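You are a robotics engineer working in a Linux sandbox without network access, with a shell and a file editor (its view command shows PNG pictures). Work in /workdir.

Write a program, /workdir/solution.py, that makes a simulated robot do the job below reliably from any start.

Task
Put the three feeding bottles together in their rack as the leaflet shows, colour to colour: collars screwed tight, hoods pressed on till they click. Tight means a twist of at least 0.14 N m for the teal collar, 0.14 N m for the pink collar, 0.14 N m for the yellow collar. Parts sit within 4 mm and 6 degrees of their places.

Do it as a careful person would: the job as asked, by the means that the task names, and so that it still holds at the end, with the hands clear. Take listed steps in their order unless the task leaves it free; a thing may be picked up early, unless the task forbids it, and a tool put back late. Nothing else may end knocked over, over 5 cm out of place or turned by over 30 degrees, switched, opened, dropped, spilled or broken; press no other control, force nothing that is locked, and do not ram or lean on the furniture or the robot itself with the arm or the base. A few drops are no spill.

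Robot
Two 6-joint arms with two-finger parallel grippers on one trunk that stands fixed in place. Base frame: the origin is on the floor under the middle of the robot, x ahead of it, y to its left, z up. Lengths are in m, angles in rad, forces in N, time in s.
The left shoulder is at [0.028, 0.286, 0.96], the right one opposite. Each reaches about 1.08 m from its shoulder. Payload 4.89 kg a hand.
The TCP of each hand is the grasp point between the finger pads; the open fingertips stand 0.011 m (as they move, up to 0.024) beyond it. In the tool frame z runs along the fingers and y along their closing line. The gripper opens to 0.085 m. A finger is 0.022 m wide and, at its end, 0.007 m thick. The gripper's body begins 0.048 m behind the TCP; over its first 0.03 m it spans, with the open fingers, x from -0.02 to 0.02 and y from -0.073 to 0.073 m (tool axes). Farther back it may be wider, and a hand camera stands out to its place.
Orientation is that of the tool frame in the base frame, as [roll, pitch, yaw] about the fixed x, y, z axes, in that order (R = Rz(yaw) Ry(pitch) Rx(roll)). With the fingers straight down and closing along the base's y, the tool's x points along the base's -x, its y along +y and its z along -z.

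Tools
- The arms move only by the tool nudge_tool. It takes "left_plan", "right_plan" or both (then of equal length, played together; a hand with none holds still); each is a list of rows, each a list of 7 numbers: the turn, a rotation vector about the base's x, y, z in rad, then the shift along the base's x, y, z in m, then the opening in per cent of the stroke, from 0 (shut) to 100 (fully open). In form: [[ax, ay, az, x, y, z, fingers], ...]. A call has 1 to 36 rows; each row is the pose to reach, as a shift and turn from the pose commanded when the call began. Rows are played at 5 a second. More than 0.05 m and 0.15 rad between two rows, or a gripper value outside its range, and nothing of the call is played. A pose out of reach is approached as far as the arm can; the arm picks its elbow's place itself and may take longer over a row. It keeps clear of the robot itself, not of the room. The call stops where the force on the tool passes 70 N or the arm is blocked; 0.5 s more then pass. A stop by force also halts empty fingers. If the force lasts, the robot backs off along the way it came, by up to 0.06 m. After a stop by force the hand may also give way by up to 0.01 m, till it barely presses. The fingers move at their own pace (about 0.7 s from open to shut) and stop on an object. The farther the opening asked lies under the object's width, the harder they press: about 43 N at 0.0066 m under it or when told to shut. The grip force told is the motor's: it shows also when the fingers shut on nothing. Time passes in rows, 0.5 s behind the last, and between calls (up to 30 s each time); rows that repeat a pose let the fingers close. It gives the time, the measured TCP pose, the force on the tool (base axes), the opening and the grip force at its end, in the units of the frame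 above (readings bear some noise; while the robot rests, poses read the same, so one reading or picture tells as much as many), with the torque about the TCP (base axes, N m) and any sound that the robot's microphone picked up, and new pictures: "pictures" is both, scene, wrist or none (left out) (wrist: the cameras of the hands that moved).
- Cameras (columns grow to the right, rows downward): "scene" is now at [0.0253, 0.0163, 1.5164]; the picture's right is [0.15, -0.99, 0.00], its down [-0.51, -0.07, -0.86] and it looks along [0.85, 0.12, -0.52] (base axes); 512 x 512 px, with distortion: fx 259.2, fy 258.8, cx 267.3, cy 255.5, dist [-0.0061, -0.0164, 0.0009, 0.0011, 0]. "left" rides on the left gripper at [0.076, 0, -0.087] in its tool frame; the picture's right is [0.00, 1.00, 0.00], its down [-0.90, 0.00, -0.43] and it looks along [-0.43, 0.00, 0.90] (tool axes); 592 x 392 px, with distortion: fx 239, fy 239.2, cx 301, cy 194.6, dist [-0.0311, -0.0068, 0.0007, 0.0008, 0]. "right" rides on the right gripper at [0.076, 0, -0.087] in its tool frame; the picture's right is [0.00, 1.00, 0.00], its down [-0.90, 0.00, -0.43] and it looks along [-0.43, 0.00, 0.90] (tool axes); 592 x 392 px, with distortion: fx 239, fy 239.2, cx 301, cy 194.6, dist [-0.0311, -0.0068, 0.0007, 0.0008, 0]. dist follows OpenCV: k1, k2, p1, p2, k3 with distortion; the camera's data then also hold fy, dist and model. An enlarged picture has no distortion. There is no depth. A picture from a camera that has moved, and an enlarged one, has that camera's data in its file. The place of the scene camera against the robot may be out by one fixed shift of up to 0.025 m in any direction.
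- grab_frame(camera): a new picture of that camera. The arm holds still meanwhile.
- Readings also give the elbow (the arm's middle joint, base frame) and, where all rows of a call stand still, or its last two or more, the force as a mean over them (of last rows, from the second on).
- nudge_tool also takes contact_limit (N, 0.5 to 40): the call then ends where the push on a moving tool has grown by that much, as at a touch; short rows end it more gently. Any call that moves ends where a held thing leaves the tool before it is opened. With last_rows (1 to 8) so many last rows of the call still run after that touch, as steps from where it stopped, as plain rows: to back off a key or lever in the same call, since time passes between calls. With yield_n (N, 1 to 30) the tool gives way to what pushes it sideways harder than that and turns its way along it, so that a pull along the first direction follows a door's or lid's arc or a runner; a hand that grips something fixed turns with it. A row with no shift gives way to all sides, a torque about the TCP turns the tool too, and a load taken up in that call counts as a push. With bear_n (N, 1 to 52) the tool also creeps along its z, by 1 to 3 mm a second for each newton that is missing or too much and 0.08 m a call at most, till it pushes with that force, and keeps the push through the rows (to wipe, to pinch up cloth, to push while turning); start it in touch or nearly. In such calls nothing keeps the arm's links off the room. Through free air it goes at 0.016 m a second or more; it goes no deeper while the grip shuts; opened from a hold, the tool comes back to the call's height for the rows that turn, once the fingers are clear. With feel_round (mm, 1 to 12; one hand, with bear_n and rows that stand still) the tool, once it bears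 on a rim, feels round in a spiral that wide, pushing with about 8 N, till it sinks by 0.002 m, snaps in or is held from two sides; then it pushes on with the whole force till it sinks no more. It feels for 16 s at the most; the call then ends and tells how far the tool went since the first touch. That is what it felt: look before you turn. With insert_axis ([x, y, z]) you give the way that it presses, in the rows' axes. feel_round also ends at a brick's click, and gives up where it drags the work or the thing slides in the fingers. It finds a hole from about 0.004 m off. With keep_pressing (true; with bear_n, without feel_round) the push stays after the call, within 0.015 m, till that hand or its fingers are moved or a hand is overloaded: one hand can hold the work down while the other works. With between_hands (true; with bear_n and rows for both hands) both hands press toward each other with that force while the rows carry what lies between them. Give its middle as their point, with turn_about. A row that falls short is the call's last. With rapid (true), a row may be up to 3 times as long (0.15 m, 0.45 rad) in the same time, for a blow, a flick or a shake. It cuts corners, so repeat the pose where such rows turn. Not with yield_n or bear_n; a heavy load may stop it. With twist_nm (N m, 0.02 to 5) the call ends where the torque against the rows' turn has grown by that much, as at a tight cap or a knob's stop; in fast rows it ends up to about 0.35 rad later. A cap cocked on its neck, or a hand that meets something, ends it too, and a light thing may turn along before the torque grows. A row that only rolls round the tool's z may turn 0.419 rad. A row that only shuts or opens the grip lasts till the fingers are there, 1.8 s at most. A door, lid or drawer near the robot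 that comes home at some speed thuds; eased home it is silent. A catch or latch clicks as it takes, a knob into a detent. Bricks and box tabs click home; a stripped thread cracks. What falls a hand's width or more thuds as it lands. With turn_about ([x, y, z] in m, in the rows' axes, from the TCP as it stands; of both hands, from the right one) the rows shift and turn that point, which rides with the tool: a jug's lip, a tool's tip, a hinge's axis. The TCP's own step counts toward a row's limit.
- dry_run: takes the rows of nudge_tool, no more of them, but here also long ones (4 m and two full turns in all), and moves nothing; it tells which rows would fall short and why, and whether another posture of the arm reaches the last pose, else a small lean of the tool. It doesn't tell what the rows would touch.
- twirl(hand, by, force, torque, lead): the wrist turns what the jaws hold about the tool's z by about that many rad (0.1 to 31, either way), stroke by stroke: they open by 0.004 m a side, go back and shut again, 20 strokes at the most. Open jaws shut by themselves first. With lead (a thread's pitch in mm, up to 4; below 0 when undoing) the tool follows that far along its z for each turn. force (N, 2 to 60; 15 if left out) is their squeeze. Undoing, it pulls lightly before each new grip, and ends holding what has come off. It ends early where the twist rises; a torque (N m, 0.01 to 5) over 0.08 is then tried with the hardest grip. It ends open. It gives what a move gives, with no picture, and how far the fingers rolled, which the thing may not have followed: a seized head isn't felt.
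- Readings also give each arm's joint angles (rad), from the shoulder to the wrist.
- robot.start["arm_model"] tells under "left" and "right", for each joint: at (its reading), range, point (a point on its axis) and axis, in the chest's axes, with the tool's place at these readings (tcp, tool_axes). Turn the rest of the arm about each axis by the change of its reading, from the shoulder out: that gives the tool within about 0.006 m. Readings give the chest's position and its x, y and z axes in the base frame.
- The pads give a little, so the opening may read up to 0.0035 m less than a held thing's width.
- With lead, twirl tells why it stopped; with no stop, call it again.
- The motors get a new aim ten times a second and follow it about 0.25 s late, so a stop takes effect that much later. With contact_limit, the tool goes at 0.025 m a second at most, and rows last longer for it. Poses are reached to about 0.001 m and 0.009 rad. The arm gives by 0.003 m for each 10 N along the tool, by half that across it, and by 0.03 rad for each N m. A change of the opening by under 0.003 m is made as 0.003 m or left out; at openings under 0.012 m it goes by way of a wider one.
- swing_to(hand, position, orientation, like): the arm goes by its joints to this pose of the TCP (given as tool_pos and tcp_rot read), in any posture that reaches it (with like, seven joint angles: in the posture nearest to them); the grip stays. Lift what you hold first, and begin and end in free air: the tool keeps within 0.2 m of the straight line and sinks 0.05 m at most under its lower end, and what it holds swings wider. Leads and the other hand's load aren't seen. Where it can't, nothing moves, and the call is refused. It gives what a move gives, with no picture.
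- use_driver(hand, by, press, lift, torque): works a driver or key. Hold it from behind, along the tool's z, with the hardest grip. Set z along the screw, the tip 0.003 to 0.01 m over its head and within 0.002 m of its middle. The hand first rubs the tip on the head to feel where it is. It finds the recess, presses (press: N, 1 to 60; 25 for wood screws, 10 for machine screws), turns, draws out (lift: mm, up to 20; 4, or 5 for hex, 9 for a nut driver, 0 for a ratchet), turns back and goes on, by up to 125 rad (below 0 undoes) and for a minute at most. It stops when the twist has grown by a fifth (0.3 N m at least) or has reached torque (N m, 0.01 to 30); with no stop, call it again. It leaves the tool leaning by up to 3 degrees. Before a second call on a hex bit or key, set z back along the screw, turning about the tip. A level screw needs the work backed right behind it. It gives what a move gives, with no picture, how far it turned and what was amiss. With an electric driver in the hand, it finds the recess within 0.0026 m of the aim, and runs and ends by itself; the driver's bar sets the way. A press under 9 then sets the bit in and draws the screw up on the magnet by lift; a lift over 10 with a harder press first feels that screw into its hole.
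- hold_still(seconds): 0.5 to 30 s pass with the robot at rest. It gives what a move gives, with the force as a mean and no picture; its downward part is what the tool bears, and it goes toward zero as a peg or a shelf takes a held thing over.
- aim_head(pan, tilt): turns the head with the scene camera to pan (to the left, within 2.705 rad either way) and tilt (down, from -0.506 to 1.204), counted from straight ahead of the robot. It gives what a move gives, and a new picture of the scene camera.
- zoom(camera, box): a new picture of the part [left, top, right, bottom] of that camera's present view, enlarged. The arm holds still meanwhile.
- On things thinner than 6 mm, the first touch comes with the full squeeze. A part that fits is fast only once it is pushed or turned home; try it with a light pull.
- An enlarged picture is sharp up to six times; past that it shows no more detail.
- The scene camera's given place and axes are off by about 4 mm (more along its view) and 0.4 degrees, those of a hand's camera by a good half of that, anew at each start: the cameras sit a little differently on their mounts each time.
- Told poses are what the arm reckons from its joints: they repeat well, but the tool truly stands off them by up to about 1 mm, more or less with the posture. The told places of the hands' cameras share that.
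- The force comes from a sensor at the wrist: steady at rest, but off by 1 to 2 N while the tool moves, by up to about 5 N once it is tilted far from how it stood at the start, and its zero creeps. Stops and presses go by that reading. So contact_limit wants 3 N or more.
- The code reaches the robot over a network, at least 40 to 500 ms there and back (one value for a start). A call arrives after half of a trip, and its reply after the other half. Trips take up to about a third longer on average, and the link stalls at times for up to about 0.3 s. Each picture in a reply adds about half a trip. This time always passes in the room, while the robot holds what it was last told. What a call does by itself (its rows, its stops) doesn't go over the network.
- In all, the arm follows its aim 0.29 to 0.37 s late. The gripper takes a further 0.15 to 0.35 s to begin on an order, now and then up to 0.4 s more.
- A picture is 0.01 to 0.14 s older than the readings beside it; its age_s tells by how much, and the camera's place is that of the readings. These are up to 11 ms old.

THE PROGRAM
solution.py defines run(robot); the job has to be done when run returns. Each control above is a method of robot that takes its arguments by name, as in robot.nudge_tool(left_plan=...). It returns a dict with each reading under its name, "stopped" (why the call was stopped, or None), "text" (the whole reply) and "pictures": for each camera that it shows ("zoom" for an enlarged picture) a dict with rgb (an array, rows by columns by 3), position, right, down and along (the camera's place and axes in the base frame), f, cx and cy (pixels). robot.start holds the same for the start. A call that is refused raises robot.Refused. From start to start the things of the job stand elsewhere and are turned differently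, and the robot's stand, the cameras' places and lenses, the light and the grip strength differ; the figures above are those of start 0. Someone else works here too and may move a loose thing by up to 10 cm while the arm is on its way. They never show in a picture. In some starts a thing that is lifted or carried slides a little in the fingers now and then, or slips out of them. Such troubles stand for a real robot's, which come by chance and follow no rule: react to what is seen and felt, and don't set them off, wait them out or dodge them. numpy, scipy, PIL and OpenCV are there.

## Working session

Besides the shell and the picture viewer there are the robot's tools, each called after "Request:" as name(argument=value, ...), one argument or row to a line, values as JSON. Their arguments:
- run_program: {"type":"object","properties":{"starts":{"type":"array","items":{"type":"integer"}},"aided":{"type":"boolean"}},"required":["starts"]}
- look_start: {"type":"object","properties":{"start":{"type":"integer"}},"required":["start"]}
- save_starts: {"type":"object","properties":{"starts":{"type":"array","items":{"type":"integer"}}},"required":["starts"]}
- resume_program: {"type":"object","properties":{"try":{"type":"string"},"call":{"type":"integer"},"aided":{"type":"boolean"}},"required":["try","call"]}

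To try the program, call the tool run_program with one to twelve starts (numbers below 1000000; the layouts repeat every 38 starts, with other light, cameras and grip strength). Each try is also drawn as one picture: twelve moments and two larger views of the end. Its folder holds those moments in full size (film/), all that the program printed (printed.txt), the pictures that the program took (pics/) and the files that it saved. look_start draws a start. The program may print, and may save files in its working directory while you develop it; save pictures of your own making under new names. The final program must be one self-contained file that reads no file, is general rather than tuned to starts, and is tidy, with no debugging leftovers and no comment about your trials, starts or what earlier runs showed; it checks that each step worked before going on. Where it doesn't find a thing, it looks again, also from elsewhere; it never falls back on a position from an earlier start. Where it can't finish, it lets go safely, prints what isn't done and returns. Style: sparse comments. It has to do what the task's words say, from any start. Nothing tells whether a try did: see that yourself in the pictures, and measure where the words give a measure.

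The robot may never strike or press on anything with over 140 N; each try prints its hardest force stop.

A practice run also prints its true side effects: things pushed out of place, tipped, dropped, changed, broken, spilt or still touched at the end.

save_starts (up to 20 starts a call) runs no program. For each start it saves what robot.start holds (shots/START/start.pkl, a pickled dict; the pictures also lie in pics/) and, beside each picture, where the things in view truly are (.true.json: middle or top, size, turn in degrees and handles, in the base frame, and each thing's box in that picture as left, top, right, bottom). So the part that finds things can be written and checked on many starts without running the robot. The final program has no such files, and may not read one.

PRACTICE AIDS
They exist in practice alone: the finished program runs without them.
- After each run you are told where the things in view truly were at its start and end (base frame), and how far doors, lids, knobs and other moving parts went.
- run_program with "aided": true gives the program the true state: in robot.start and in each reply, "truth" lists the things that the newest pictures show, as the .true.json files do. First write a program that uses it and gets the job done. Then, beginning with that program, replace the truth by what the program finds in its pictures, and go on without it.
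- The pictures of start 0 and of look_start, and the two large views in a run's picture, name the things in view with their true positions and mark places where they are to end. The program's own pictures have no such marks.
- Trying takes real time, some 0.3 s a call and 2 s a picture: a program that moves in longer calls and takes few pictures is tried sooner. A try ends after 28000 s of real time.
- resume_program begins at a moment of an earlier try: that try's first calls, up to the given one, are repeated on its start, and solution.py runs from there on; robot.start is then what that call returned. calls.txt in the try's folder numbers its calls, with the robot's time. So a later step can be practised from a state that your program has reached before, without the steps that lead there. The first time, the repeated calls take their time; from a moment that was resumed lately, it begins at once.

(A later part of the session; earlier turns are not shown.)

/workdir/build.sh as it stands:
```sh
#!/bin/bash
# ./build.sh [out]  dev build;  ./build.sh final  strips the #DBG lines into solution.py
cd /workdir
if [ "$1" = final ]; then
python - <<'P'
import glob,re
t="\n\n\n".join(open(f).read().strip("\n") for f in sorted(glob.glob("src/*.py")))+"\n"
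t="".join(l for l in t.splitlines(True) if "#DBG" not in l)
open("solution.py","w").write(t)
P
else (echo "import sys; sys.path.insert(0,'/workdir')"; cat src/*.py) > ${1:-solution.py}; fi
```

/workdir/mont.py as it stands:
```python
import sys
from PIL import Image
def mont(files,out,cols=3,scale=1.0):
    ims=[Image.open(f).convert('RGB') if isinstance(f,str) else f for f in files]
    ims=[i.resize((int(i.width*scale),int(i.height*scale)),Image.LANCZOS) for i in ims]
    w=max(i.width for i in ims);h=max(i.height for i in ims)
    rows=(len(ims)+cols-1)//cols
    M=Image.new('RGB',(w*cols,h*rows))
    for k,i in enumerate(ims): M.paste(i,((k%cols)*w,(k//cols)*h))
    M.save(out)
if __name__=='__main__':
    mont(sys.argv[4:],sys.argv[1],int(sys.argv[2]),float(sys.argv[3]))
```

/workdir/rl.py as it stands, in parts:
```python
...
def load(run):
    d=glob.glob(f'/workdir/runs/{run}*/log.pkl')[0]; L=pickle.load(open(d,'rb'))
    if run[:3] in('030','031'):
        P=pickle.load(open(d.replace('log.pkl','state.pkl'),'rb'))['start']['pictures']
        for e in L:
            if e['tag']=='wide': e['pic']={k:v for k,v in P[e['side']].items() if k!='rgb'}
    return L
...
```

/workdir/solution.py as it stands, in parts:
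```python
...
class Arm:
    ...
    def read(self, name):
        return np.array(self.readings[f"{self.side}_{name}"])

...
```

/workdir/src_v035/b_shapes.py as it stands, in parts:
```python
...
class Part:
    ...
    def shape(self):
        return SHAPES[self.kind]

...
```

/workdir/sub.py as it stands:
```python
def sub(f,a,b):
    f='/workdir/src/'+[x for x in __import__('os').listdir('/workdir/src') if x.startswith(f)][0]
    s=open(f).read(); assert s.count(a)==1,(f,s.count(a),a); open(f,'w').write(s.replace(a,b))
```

View /workdir/runs/036_start152/film.png

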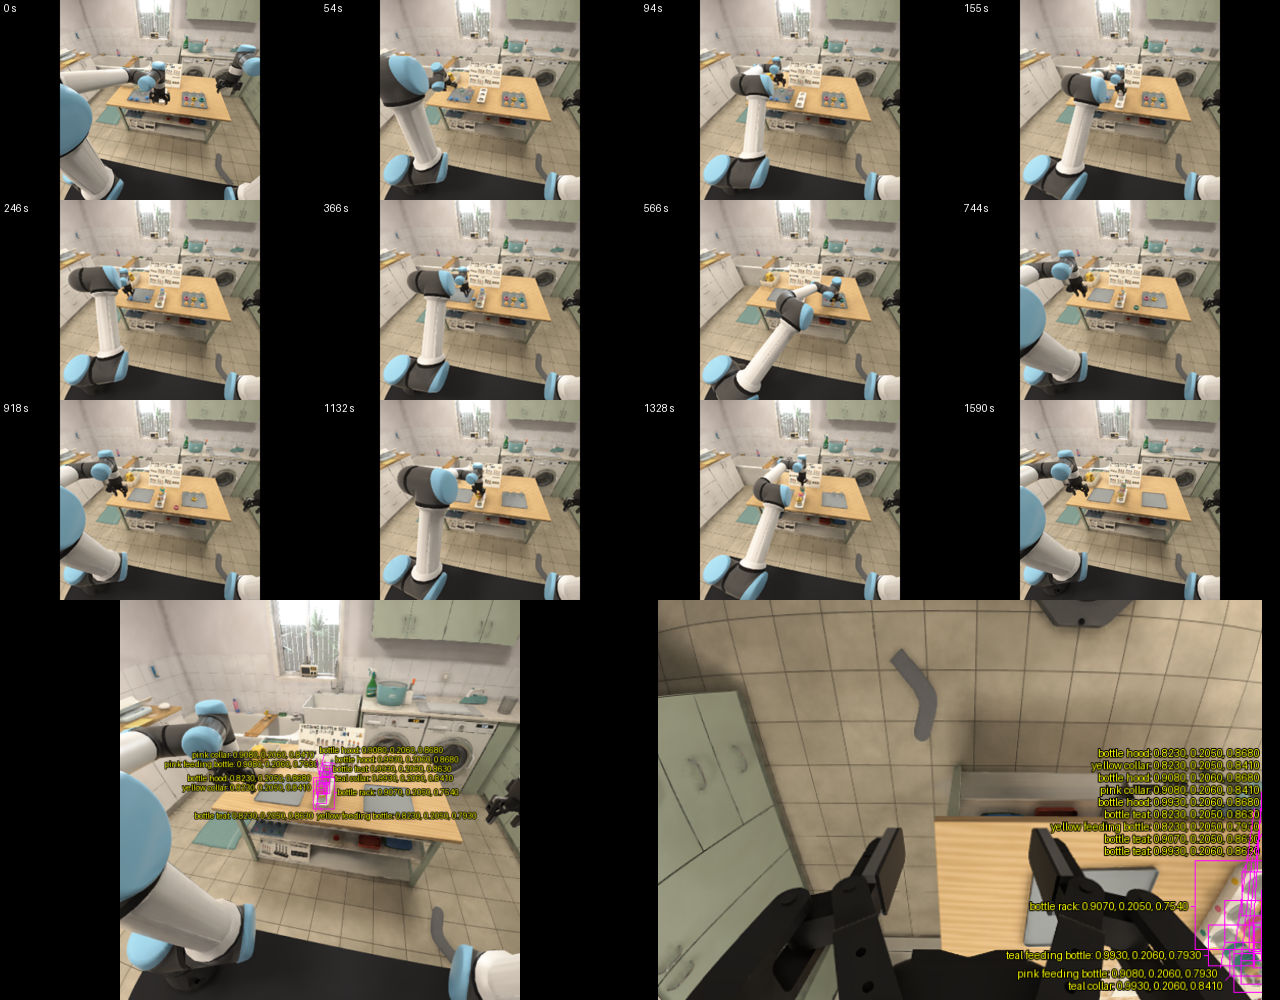

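```bash
cd /workdir && cat runs/036_start152/pics/852_zoom.json; cat > vc.py <<'E'
import json,glob,numpy as np,sys
from PIL import Image,ImageDraw
from mont import mont
B={148:[(.755,.133),(.839,.14),(.924,.146)],151:[(.94,.364),(.861,.332),(.782,.299)],152:[(.993,.206),(.908,.206),(.823,.205)],154:[(.954,.046),(.872,.067),(.789,.088)]}
sh={148:None}
ims=[]
for s in B:
    rows=[]
    for f in sorted(glob.glob(f'runs/036_start{s}/pics/*_zoom.json')):
        c=json.load(open(f)); im=np.asarray(Image.open(f[:-5]+'.png').convert('RGB')).astype(float)
        h,w=im.shape[:2]; p=im[h//2-25:h//2+25,w//2-25:w//2+25].mean((0,1))
        o=np.array(c['position']); d=np.array(c['along'])+np.array(c['right'])*(w/2-c['cx'])/c['f']+np.array(c['down'])*(h/2-c['cy'])/c['f']
        q=o+d*(0.84-o[2])/d[2]
        if p[2]>1.25*p[0] and p[2]>1.1*p[1]: rows.append((f,q))
    last=rows[-1][0]
    # the last three blue close-ups at neck level, by bottle
    out=[]
    for f,q in rows[::-1]:
        if all(np.linalg.norm(q-x[1])>0.05 for x in out): out.append((f,q))
        if len(out)==3: break
    for f,q in out[::-1]:
        im=Image.open(f[:-5]+'.png').convert('RGB'); ImageDraw.Draw(im).text((5,5),f"{s} {f.split('/')[-1]} {np.round(q,3)}",fill='red'); ims.append(im); print(s,f,np.round(q,3))
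mont(ims,'v/a.png',3,0.7)
E
python vc.py
```

```text
{"position": [0.6806, 0.2244, 1.0704], "right": [0.2986, 0.9544, -0.0043], "down": [0.863, -0.2681, 0.4281], "along": [0.4074, -0.1316, -0.9037], "f": 1163.7, "cx": 288.7, "cy": 346.0, "age_s": 0.036}148 runs/036_start148/pics/228_zoom.json [0.724 0.134 0.84 ]
148 runs/036_start148/pics/251_zoom.json [0.808 0.139 0.84 ]
148 runs/036_start148/pics/274_zoom.json [0.892 0.144 0.84 ]
151 runs/036_start151/pics/360_zoom.json [0.818 0.132 0.84 ]
151 runs/036_start151/pics/479_zoom.json [0.887 0.1   0.84 ]
151 runs/036_start151/pics/669_zoom.json [0.761 0.028 0.84 ]
152 runs/036_start152/pics/359_zoom.json [0.911 0.205 0.84 ]
152 runs/036_start152/pics/381_zoom.json [0.827 0.205 0.84 ]
152 runs/036_start152/pics/427_zoom.json [0.742 0.204 0.84 ]
154 runs/036_start154/pics/231_zoom.json [0.864 0.067 0.84 ]
154 runs/036_start154/pics/278_zoom.json [0.782 0.089 0.84 ]
154 runs/036_start154/pics/326_zoom.json [0.7   0.109 0.84 ]
```

View /workdir/v/a.png

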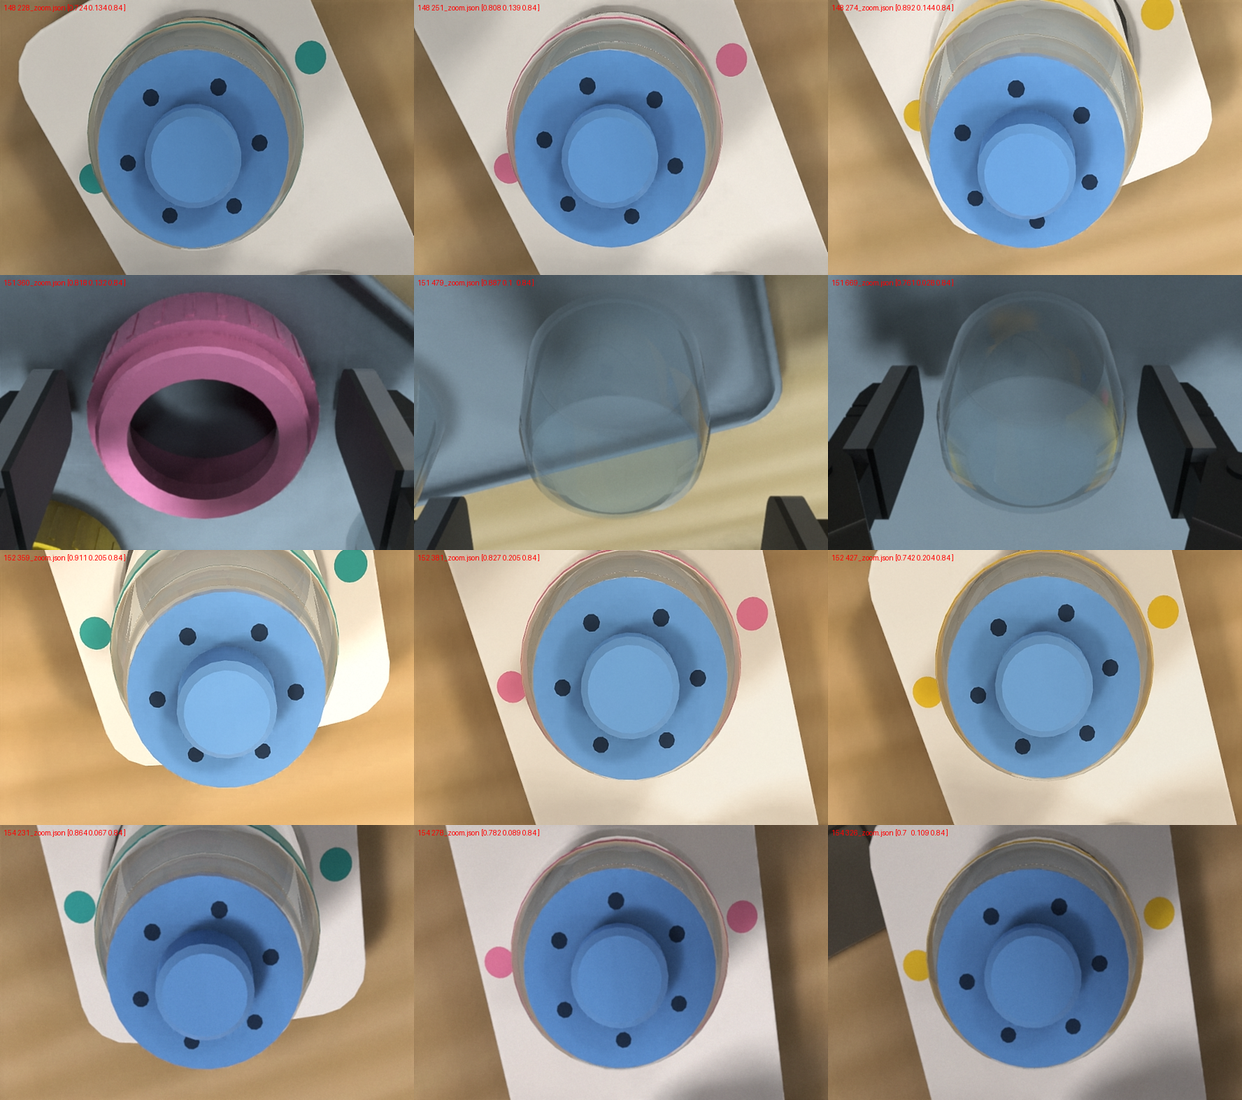

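```bash
cd /workdir && sed -i 's/^B={.*/B={151:[]}/; s/if p\[2\]>1.25/if q[1]>0.25 and q[1]<0.4 and p[2]>1.25/' vc.py && python vc.py && cp v/a.png v/b.png && cat > ms.py <<'E'
import sys,glob,os
from PIL import Image,ImageDraw
from mont import mont
run,a,b=sys.argv[1],int(sys.argv[2]),int(sys.argv[3]); cols=int(sys.argv[4]) if len(sys.argv)>4 else 6
ims=[]
for f in sorted(glob.glob(f'runs/{run}/pics/*.png')):
    n=int(os.path.basename(f).split('_')[0])
    if a<=n<=b:
        im=Image.open(f).convert('RGB').resize((1500//cols,int(1500//cols*392/592))); ImageDraw.Draw(im).text((3,3),os.path.basename(f)[:-4],fill='red'); ims.append(im)
mont(ims,'v/a.png',cols,1.0); print(len(ims))
E
python ms.py 036_start151 470 625 8
```

```text
151 runs/036_start151/pics/233_zoom.json [0.936 0.362 0.84 ]
151 runs/036_start151/pics/256_zoom.json [0.858 0.33  0.84 ]
151 runs/036_start151/pics/279_zoom.json [0.779 0.299 0.84 ]
79
```

View /workdir/v/b.png

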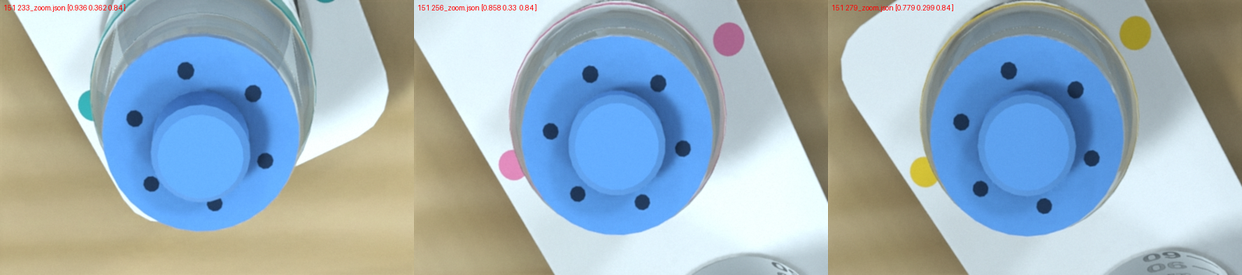

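View /workdir/v/a.png

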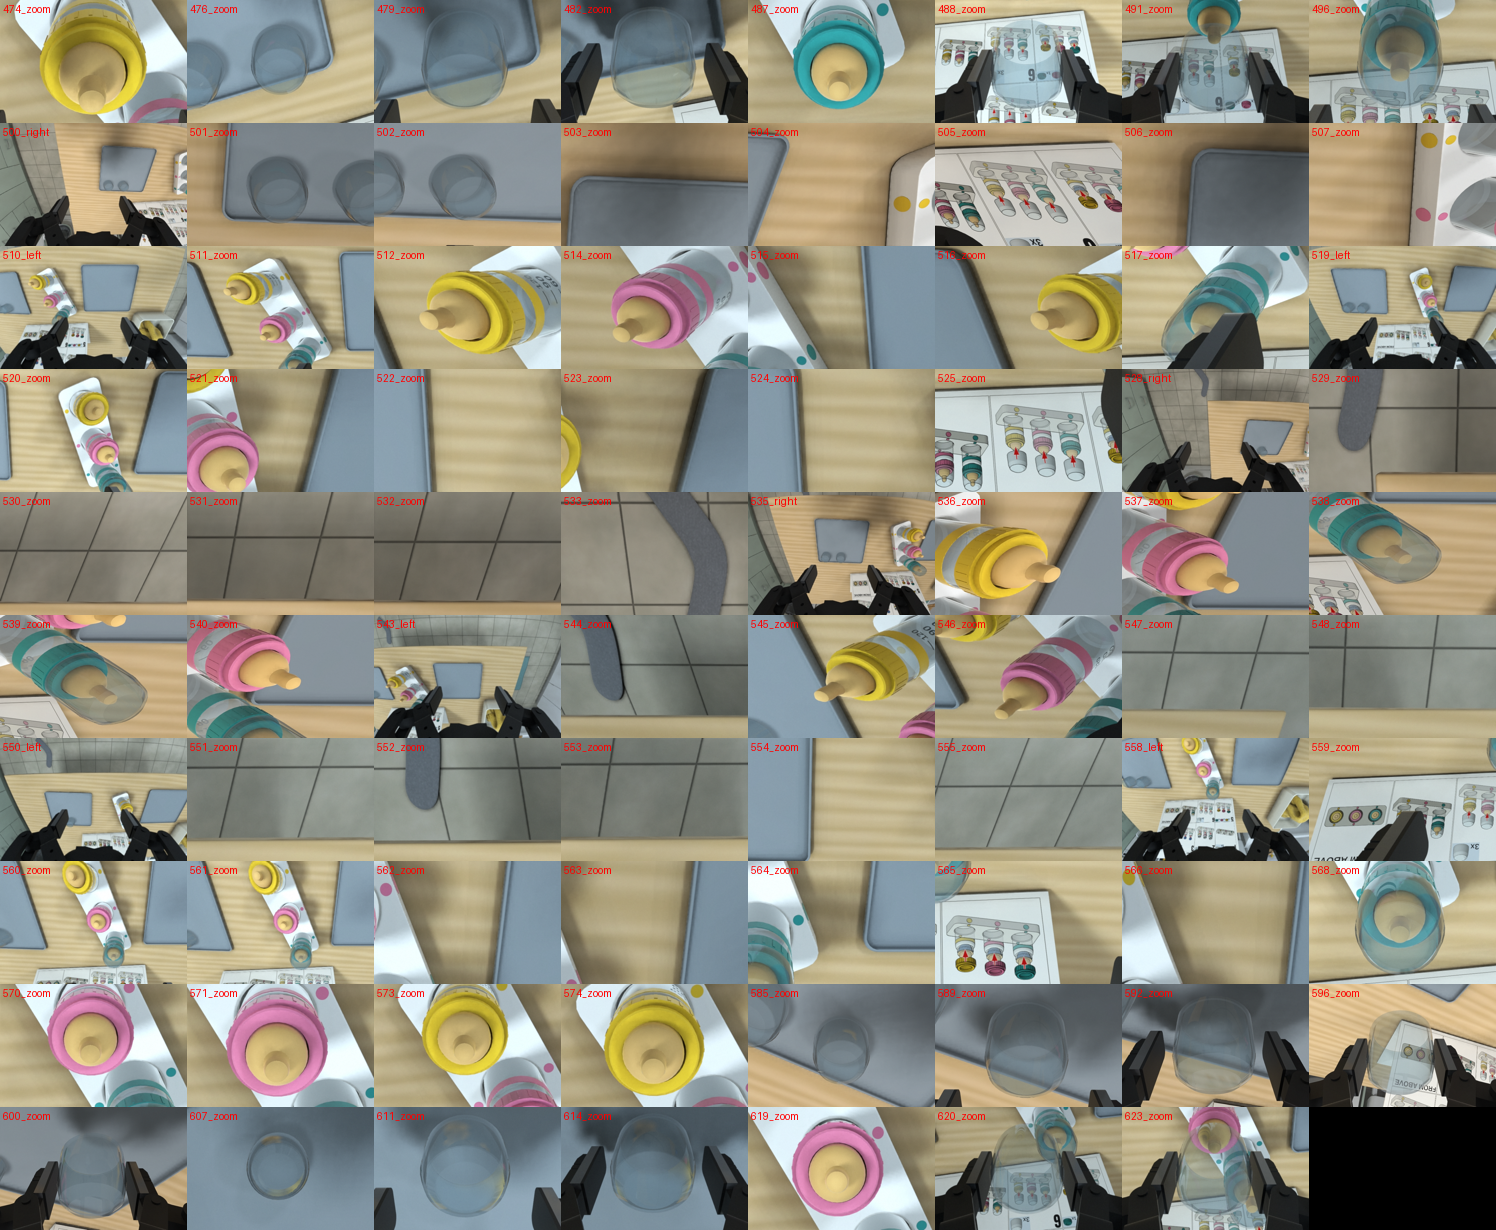

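```bash
cd /workdir && python ms.py 036_start152 165 330 8 && cp v/a.png v/b.png && python ms.py 036_start148 455 545 7
```

```text
76
33
```

View /workdir/v/b.png

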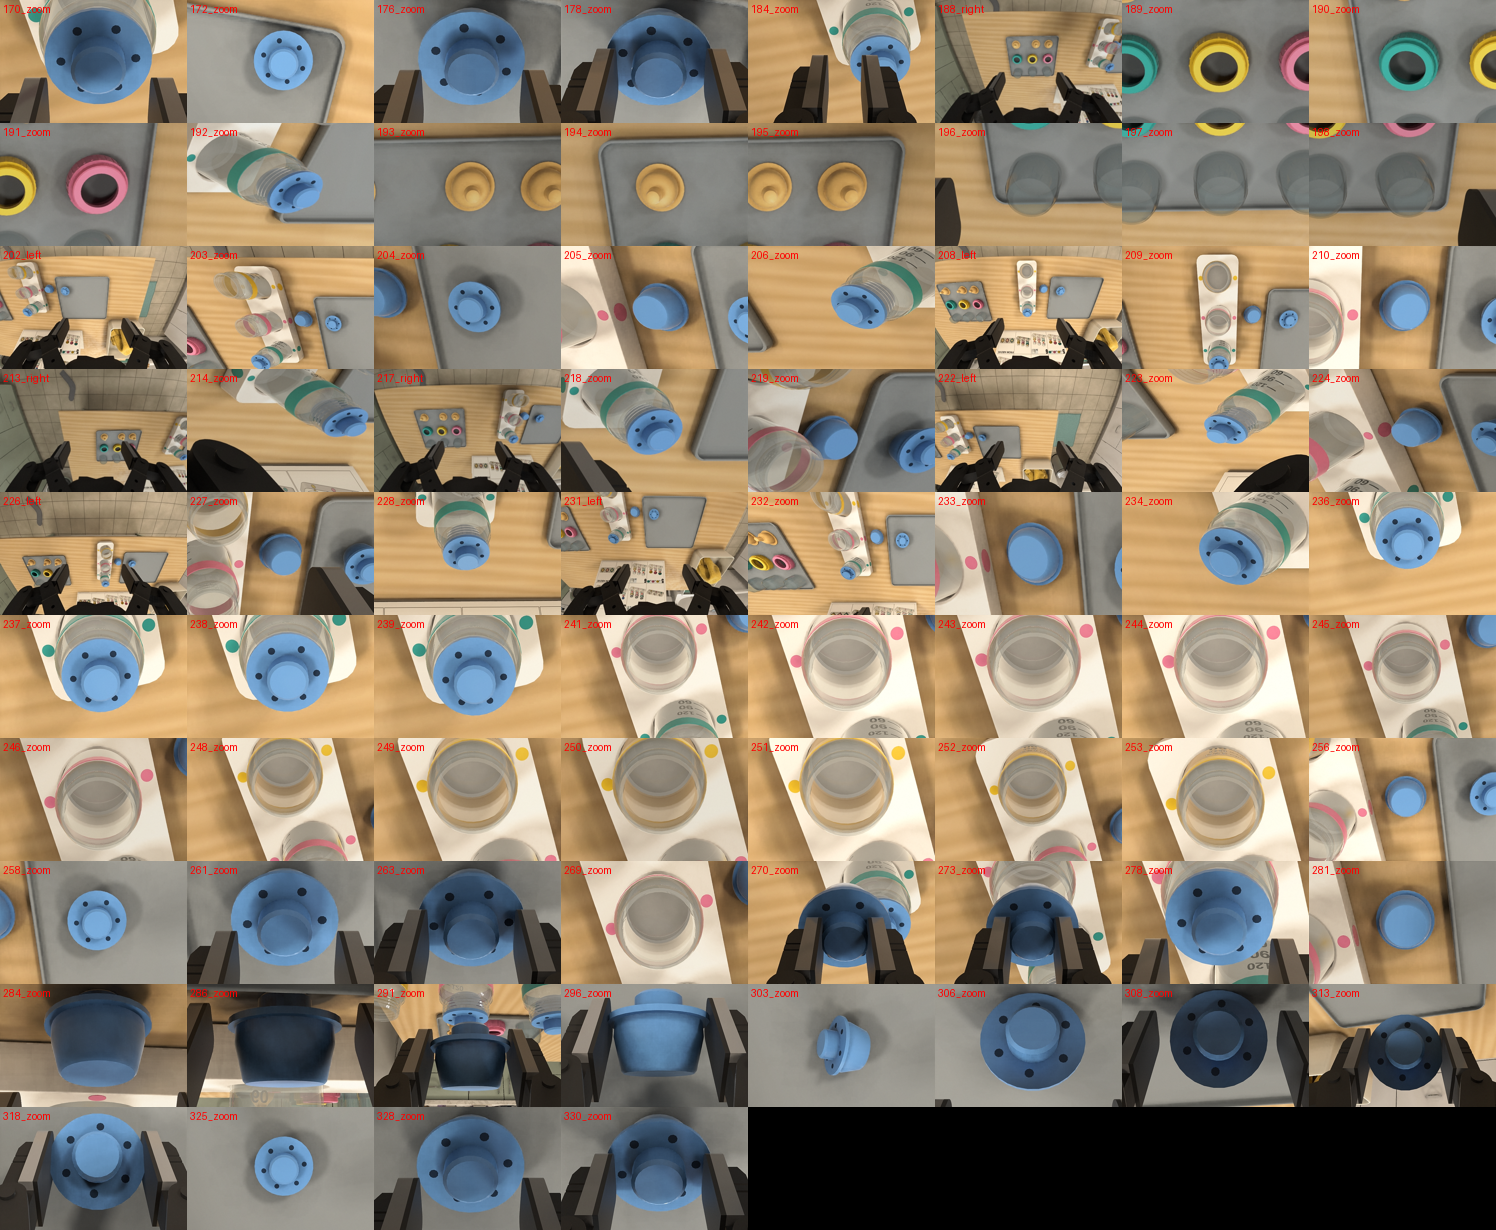

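View /workdir/v/a.png

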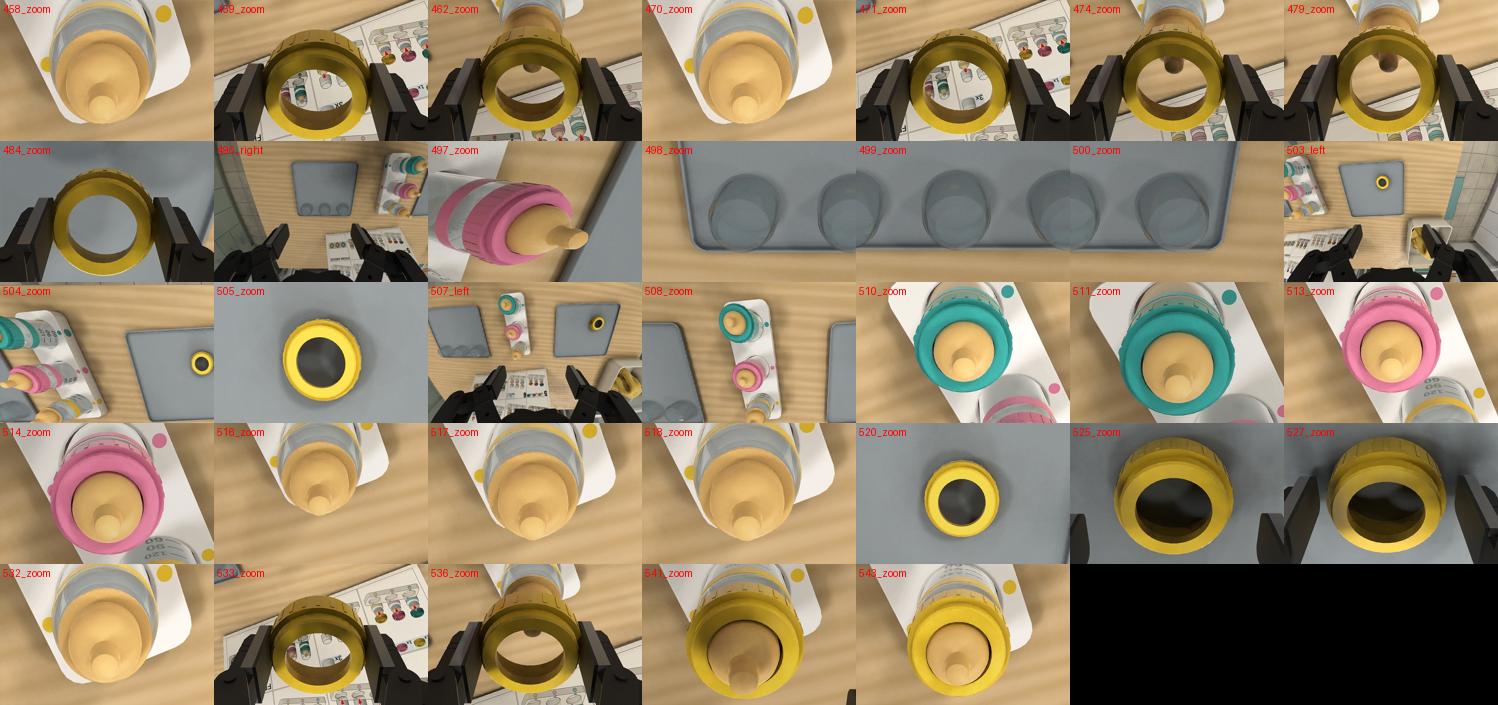

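```bash
cd /workdir && python - <<'E'
import ast,re,pickle,glob,collections
src=open('solution.py').read(); t=ast.parse(src)
words=collections.Counter(re.findall(r'[A-Za-z_]\w*',src))
for n in ast.walk(t):
    if isinstance(n,(ast.FunctionDef,ast.ClassDef)) and words[n.name]<2 and not n.name.startswith('__'): print('unused def',n.name)
    if isinstance(n,(ast.Import,ast.ImportFrom)):
        for a in n.names:
            if words[(a.asname or a.name)]<2: print('unused import',a.name)
for n in t.body:
    if isinstance(n,ast.Assign):
        for x in ast.walk(n.targets[0]):
            if isinstance(x,ast.Name) and words[x.id]<2: print('unused const',x.id)
for f in ast.walk(t):
    if isinstance(f,ast.FunctionDef):
        st={x.id for x in ast.walk(f) if isinstance(x,ast.Name) and isinstance(x.ctx,ast.Store)}|{a.arg for a in f.args.args}
        ld={x.id for x in ast.walk(f) if isinstance(x,ast.Name) and isinstance(x.ctx,ast.Load)}
        if st-ld-{'_','self'}: print('unused local',f.name,st-ld-{'_','self'})
attrs_s={x.attr for x in ast.walk(t) if isinstance(x,ast.Attribute) and isinstance(x.ctx,ast.Store)}
attrs_l={x.attr for x in ast.walk(t) if isinstance(x,ast.Attribute) and isinstance(x.ctx,ast.Load)}
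print('attrs never read',attrs_s-attrs_l)
print('open/pickle/truth:',re.findall(r'\bopen\(|pickle|truth|sys\.path',src))
s=pickle.load(open('shots/0/start.pkl','rb')); print(list(s)); print(s.get('text','')[:400])
print({m for f in glob.glob('shots/*/start.pkl') for m in re.findall(r'Tight[^.]*\.\d+[^\n]*',str(pickle.load(open(f,'rb')).get('text','')))})
E
grep -n "#" solution.py | cut -c1-140; grep -c . solution.py; python - <<'E'
import re
s=open('/workdir/solution.py').read()
print(len(re.findall(r'\n{4,}',s)))
E
```

```text
unused def run
unused local contour {'eye'}
unused local find_fallen {'merit'}
attrs never read set()
open/pickle/truth: []
['stopped', 'text', 'clock', 'left_tool_pos', 'left_tcp_rot', 'left_ft_force', 'left_ft_torque', 'left_grip_width', 'left_finger_force', 'left_joint angles', 'left_elbow', 'right_tool_pos', 'right_tcp_rot', 'right_ft_force', 'right_ft_torque', 'right_grip_width', 'right_finger_force', 'right_joint angles', 'right_elbow', 'chest position', 'chest axes', 'head pan, tilt', 'pictures', 'arm_model']
clock: 0.0
left_tool_pos: [0.5336, 0.171, 0.986]
left_tcp_rot: [3.142, 0.0, 3.14]
left_ft_force: [0.0, 0.0, 0.0]
left_ft_torque: [0.0, 0.0, 0.0]
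left_grip_width: 0.0853
left_finger_force: 0.1
left_joint angles: [0.23, 0.134, 0.0, 1.836, 1.972, 1.571, 0.23]
left_elbow: [0.1141, 0.4001, 1.381]
right_tool_pos: [0.5221, -0.2866, 1.0483]
right_tcp_rot: [-3.142, 0.0, -3.141]
right_ft_force: [0.0, 0.0, 0
set()
61:# ---------------------------------------------------------------- shapes
192:# Log red and log blue against green, under white light.
259:    width: float     # of the part, where it is gripped
260:    shut: float      # the opening asked for
261:    levels: tuple    # heights over its foot, the best first
266:    along: Grip      # from its top; the levels are those of the fingertips
267:    across: Grip     # when it has fallen; the levels are those of the contact
268:    seat: float      # height of its foot over the table, as it is laid in place
269:    entry: float     # the way down to there that is made by feel
270:    short: float     # so far above its seat it may be let go
271:    rights: float    # let go at this tilt, it still comes to stand
285:# ---------------------------------------------------------------- pictures
400:        # Where red is burnt out, a warm colour is redder than it reads.
560:# ---------------------------------------------------------------- searching the table
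651:# ---------------------------------------------------------------- the arms
654:# Along a finger: distance from its tip, thickness, half width.
798:            # The sensor's noise can pass for a touch, so a touch counts once it repeats.
859:# ---------------------------------------------------------------- what is known of the table
1147:        # From above, too little shows of a bottle's band to tell its colour.
1178:# ---------------------------------------------------------------- moving parts
1260:        # The way up is planned as if the part were held already.
1379:        # What lies on the rack comes first, as it may be in the way.
1407:# ---------------------------------------------------------------- the job
1495:        # The push sets the twist at which the bottle begins to turn along.
1392
0
```

```bash
cd /workdir && python - <<'E'
import glob,os
from PIL import Image,ImageDraw
from mont import mont
ims=[]
for d in sorted(glob.glob('runs/036_start*')):
    import json,numpy as np
    fs=sorted(glob.glob(d+'/pics/*.png'))
    z=[f for f in fs if f.endswith('_zoom.png')]
    # skip the wide rack views taken after sliding it back
    w=[f for f in fs[-4:] if f.endswith('_left.png')]
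    if w: z=[f for f in z if f<w[0]]
    for f in z[-3:]:
        im=Image.open(f).convert('RGB').resize((250,166)); ImageDraw.Draw(im).text((3,3),d[-3:]+' '+os.path.basename(f)[:3],fill='red'); ims.append(im)
mont(ims,'v/a.png',6,1.0)
E
```

```text
(no output)
```

View /workdir/v/a.png

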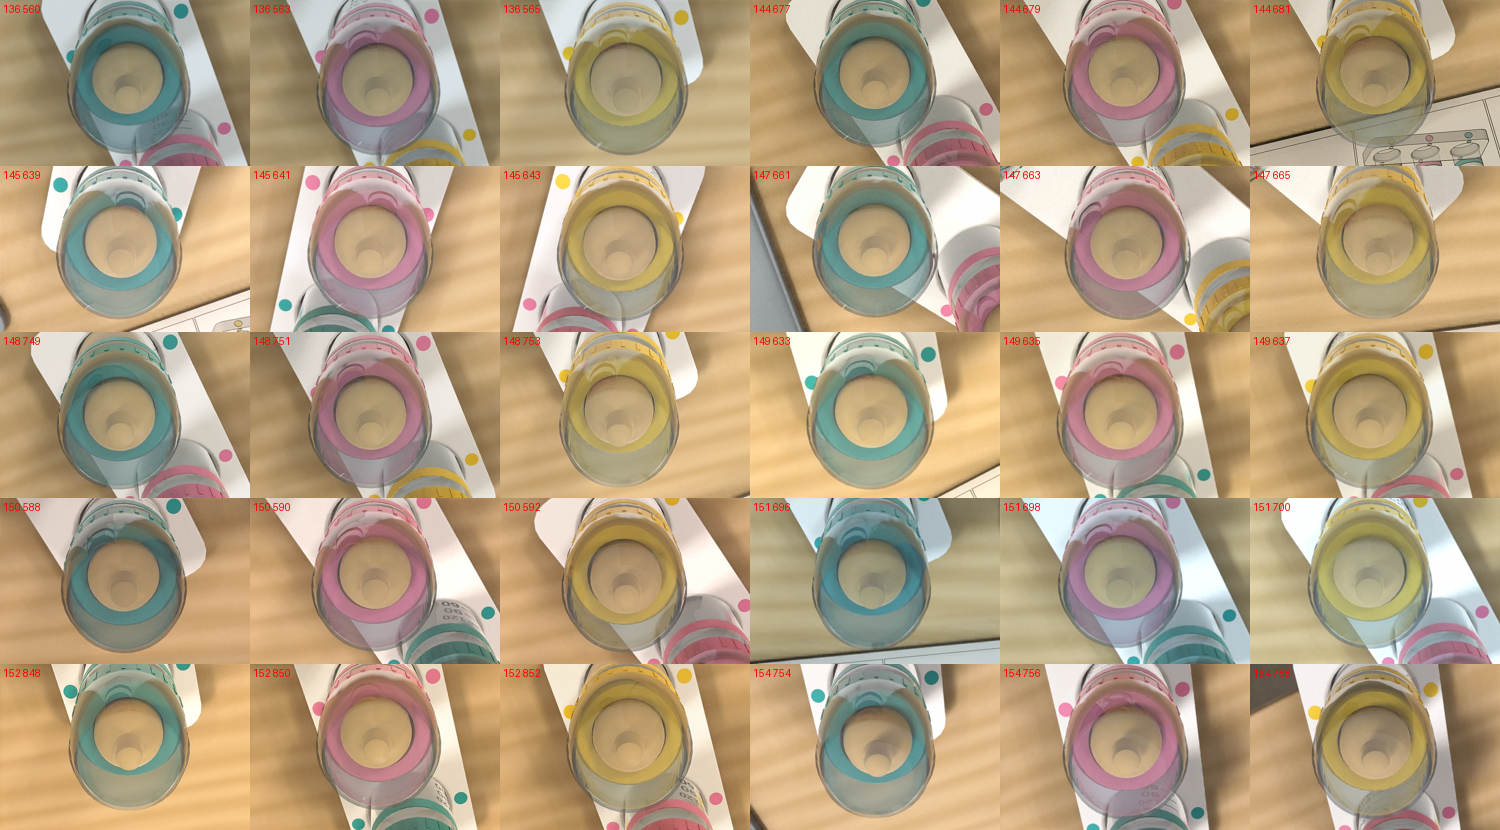

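```bash
cd /workdir && python - <<'E'
from sub import sub
sub('f_','for spot, merit in sorted(spots, key=lambda option: -option[1]):','for spot, _ in sorted(spots, key=lambda option: -option[1]):')
sub('f_','np.round(spot, 3), round(merit, 2))  #DBG','np.round(spot, 3))  #DBG')
E
./build.sh final && python -m py_compile solution.py && diff solution.py x/final_v036.py; cp solution.py x/final_v037.py
```

```text
1125c1125
<         for spot, _ in sorted(spots, key=lambda option: -option[1]):
---
>         for spot, merit in sorted(spots, key=lambda option: -option[1]):
```

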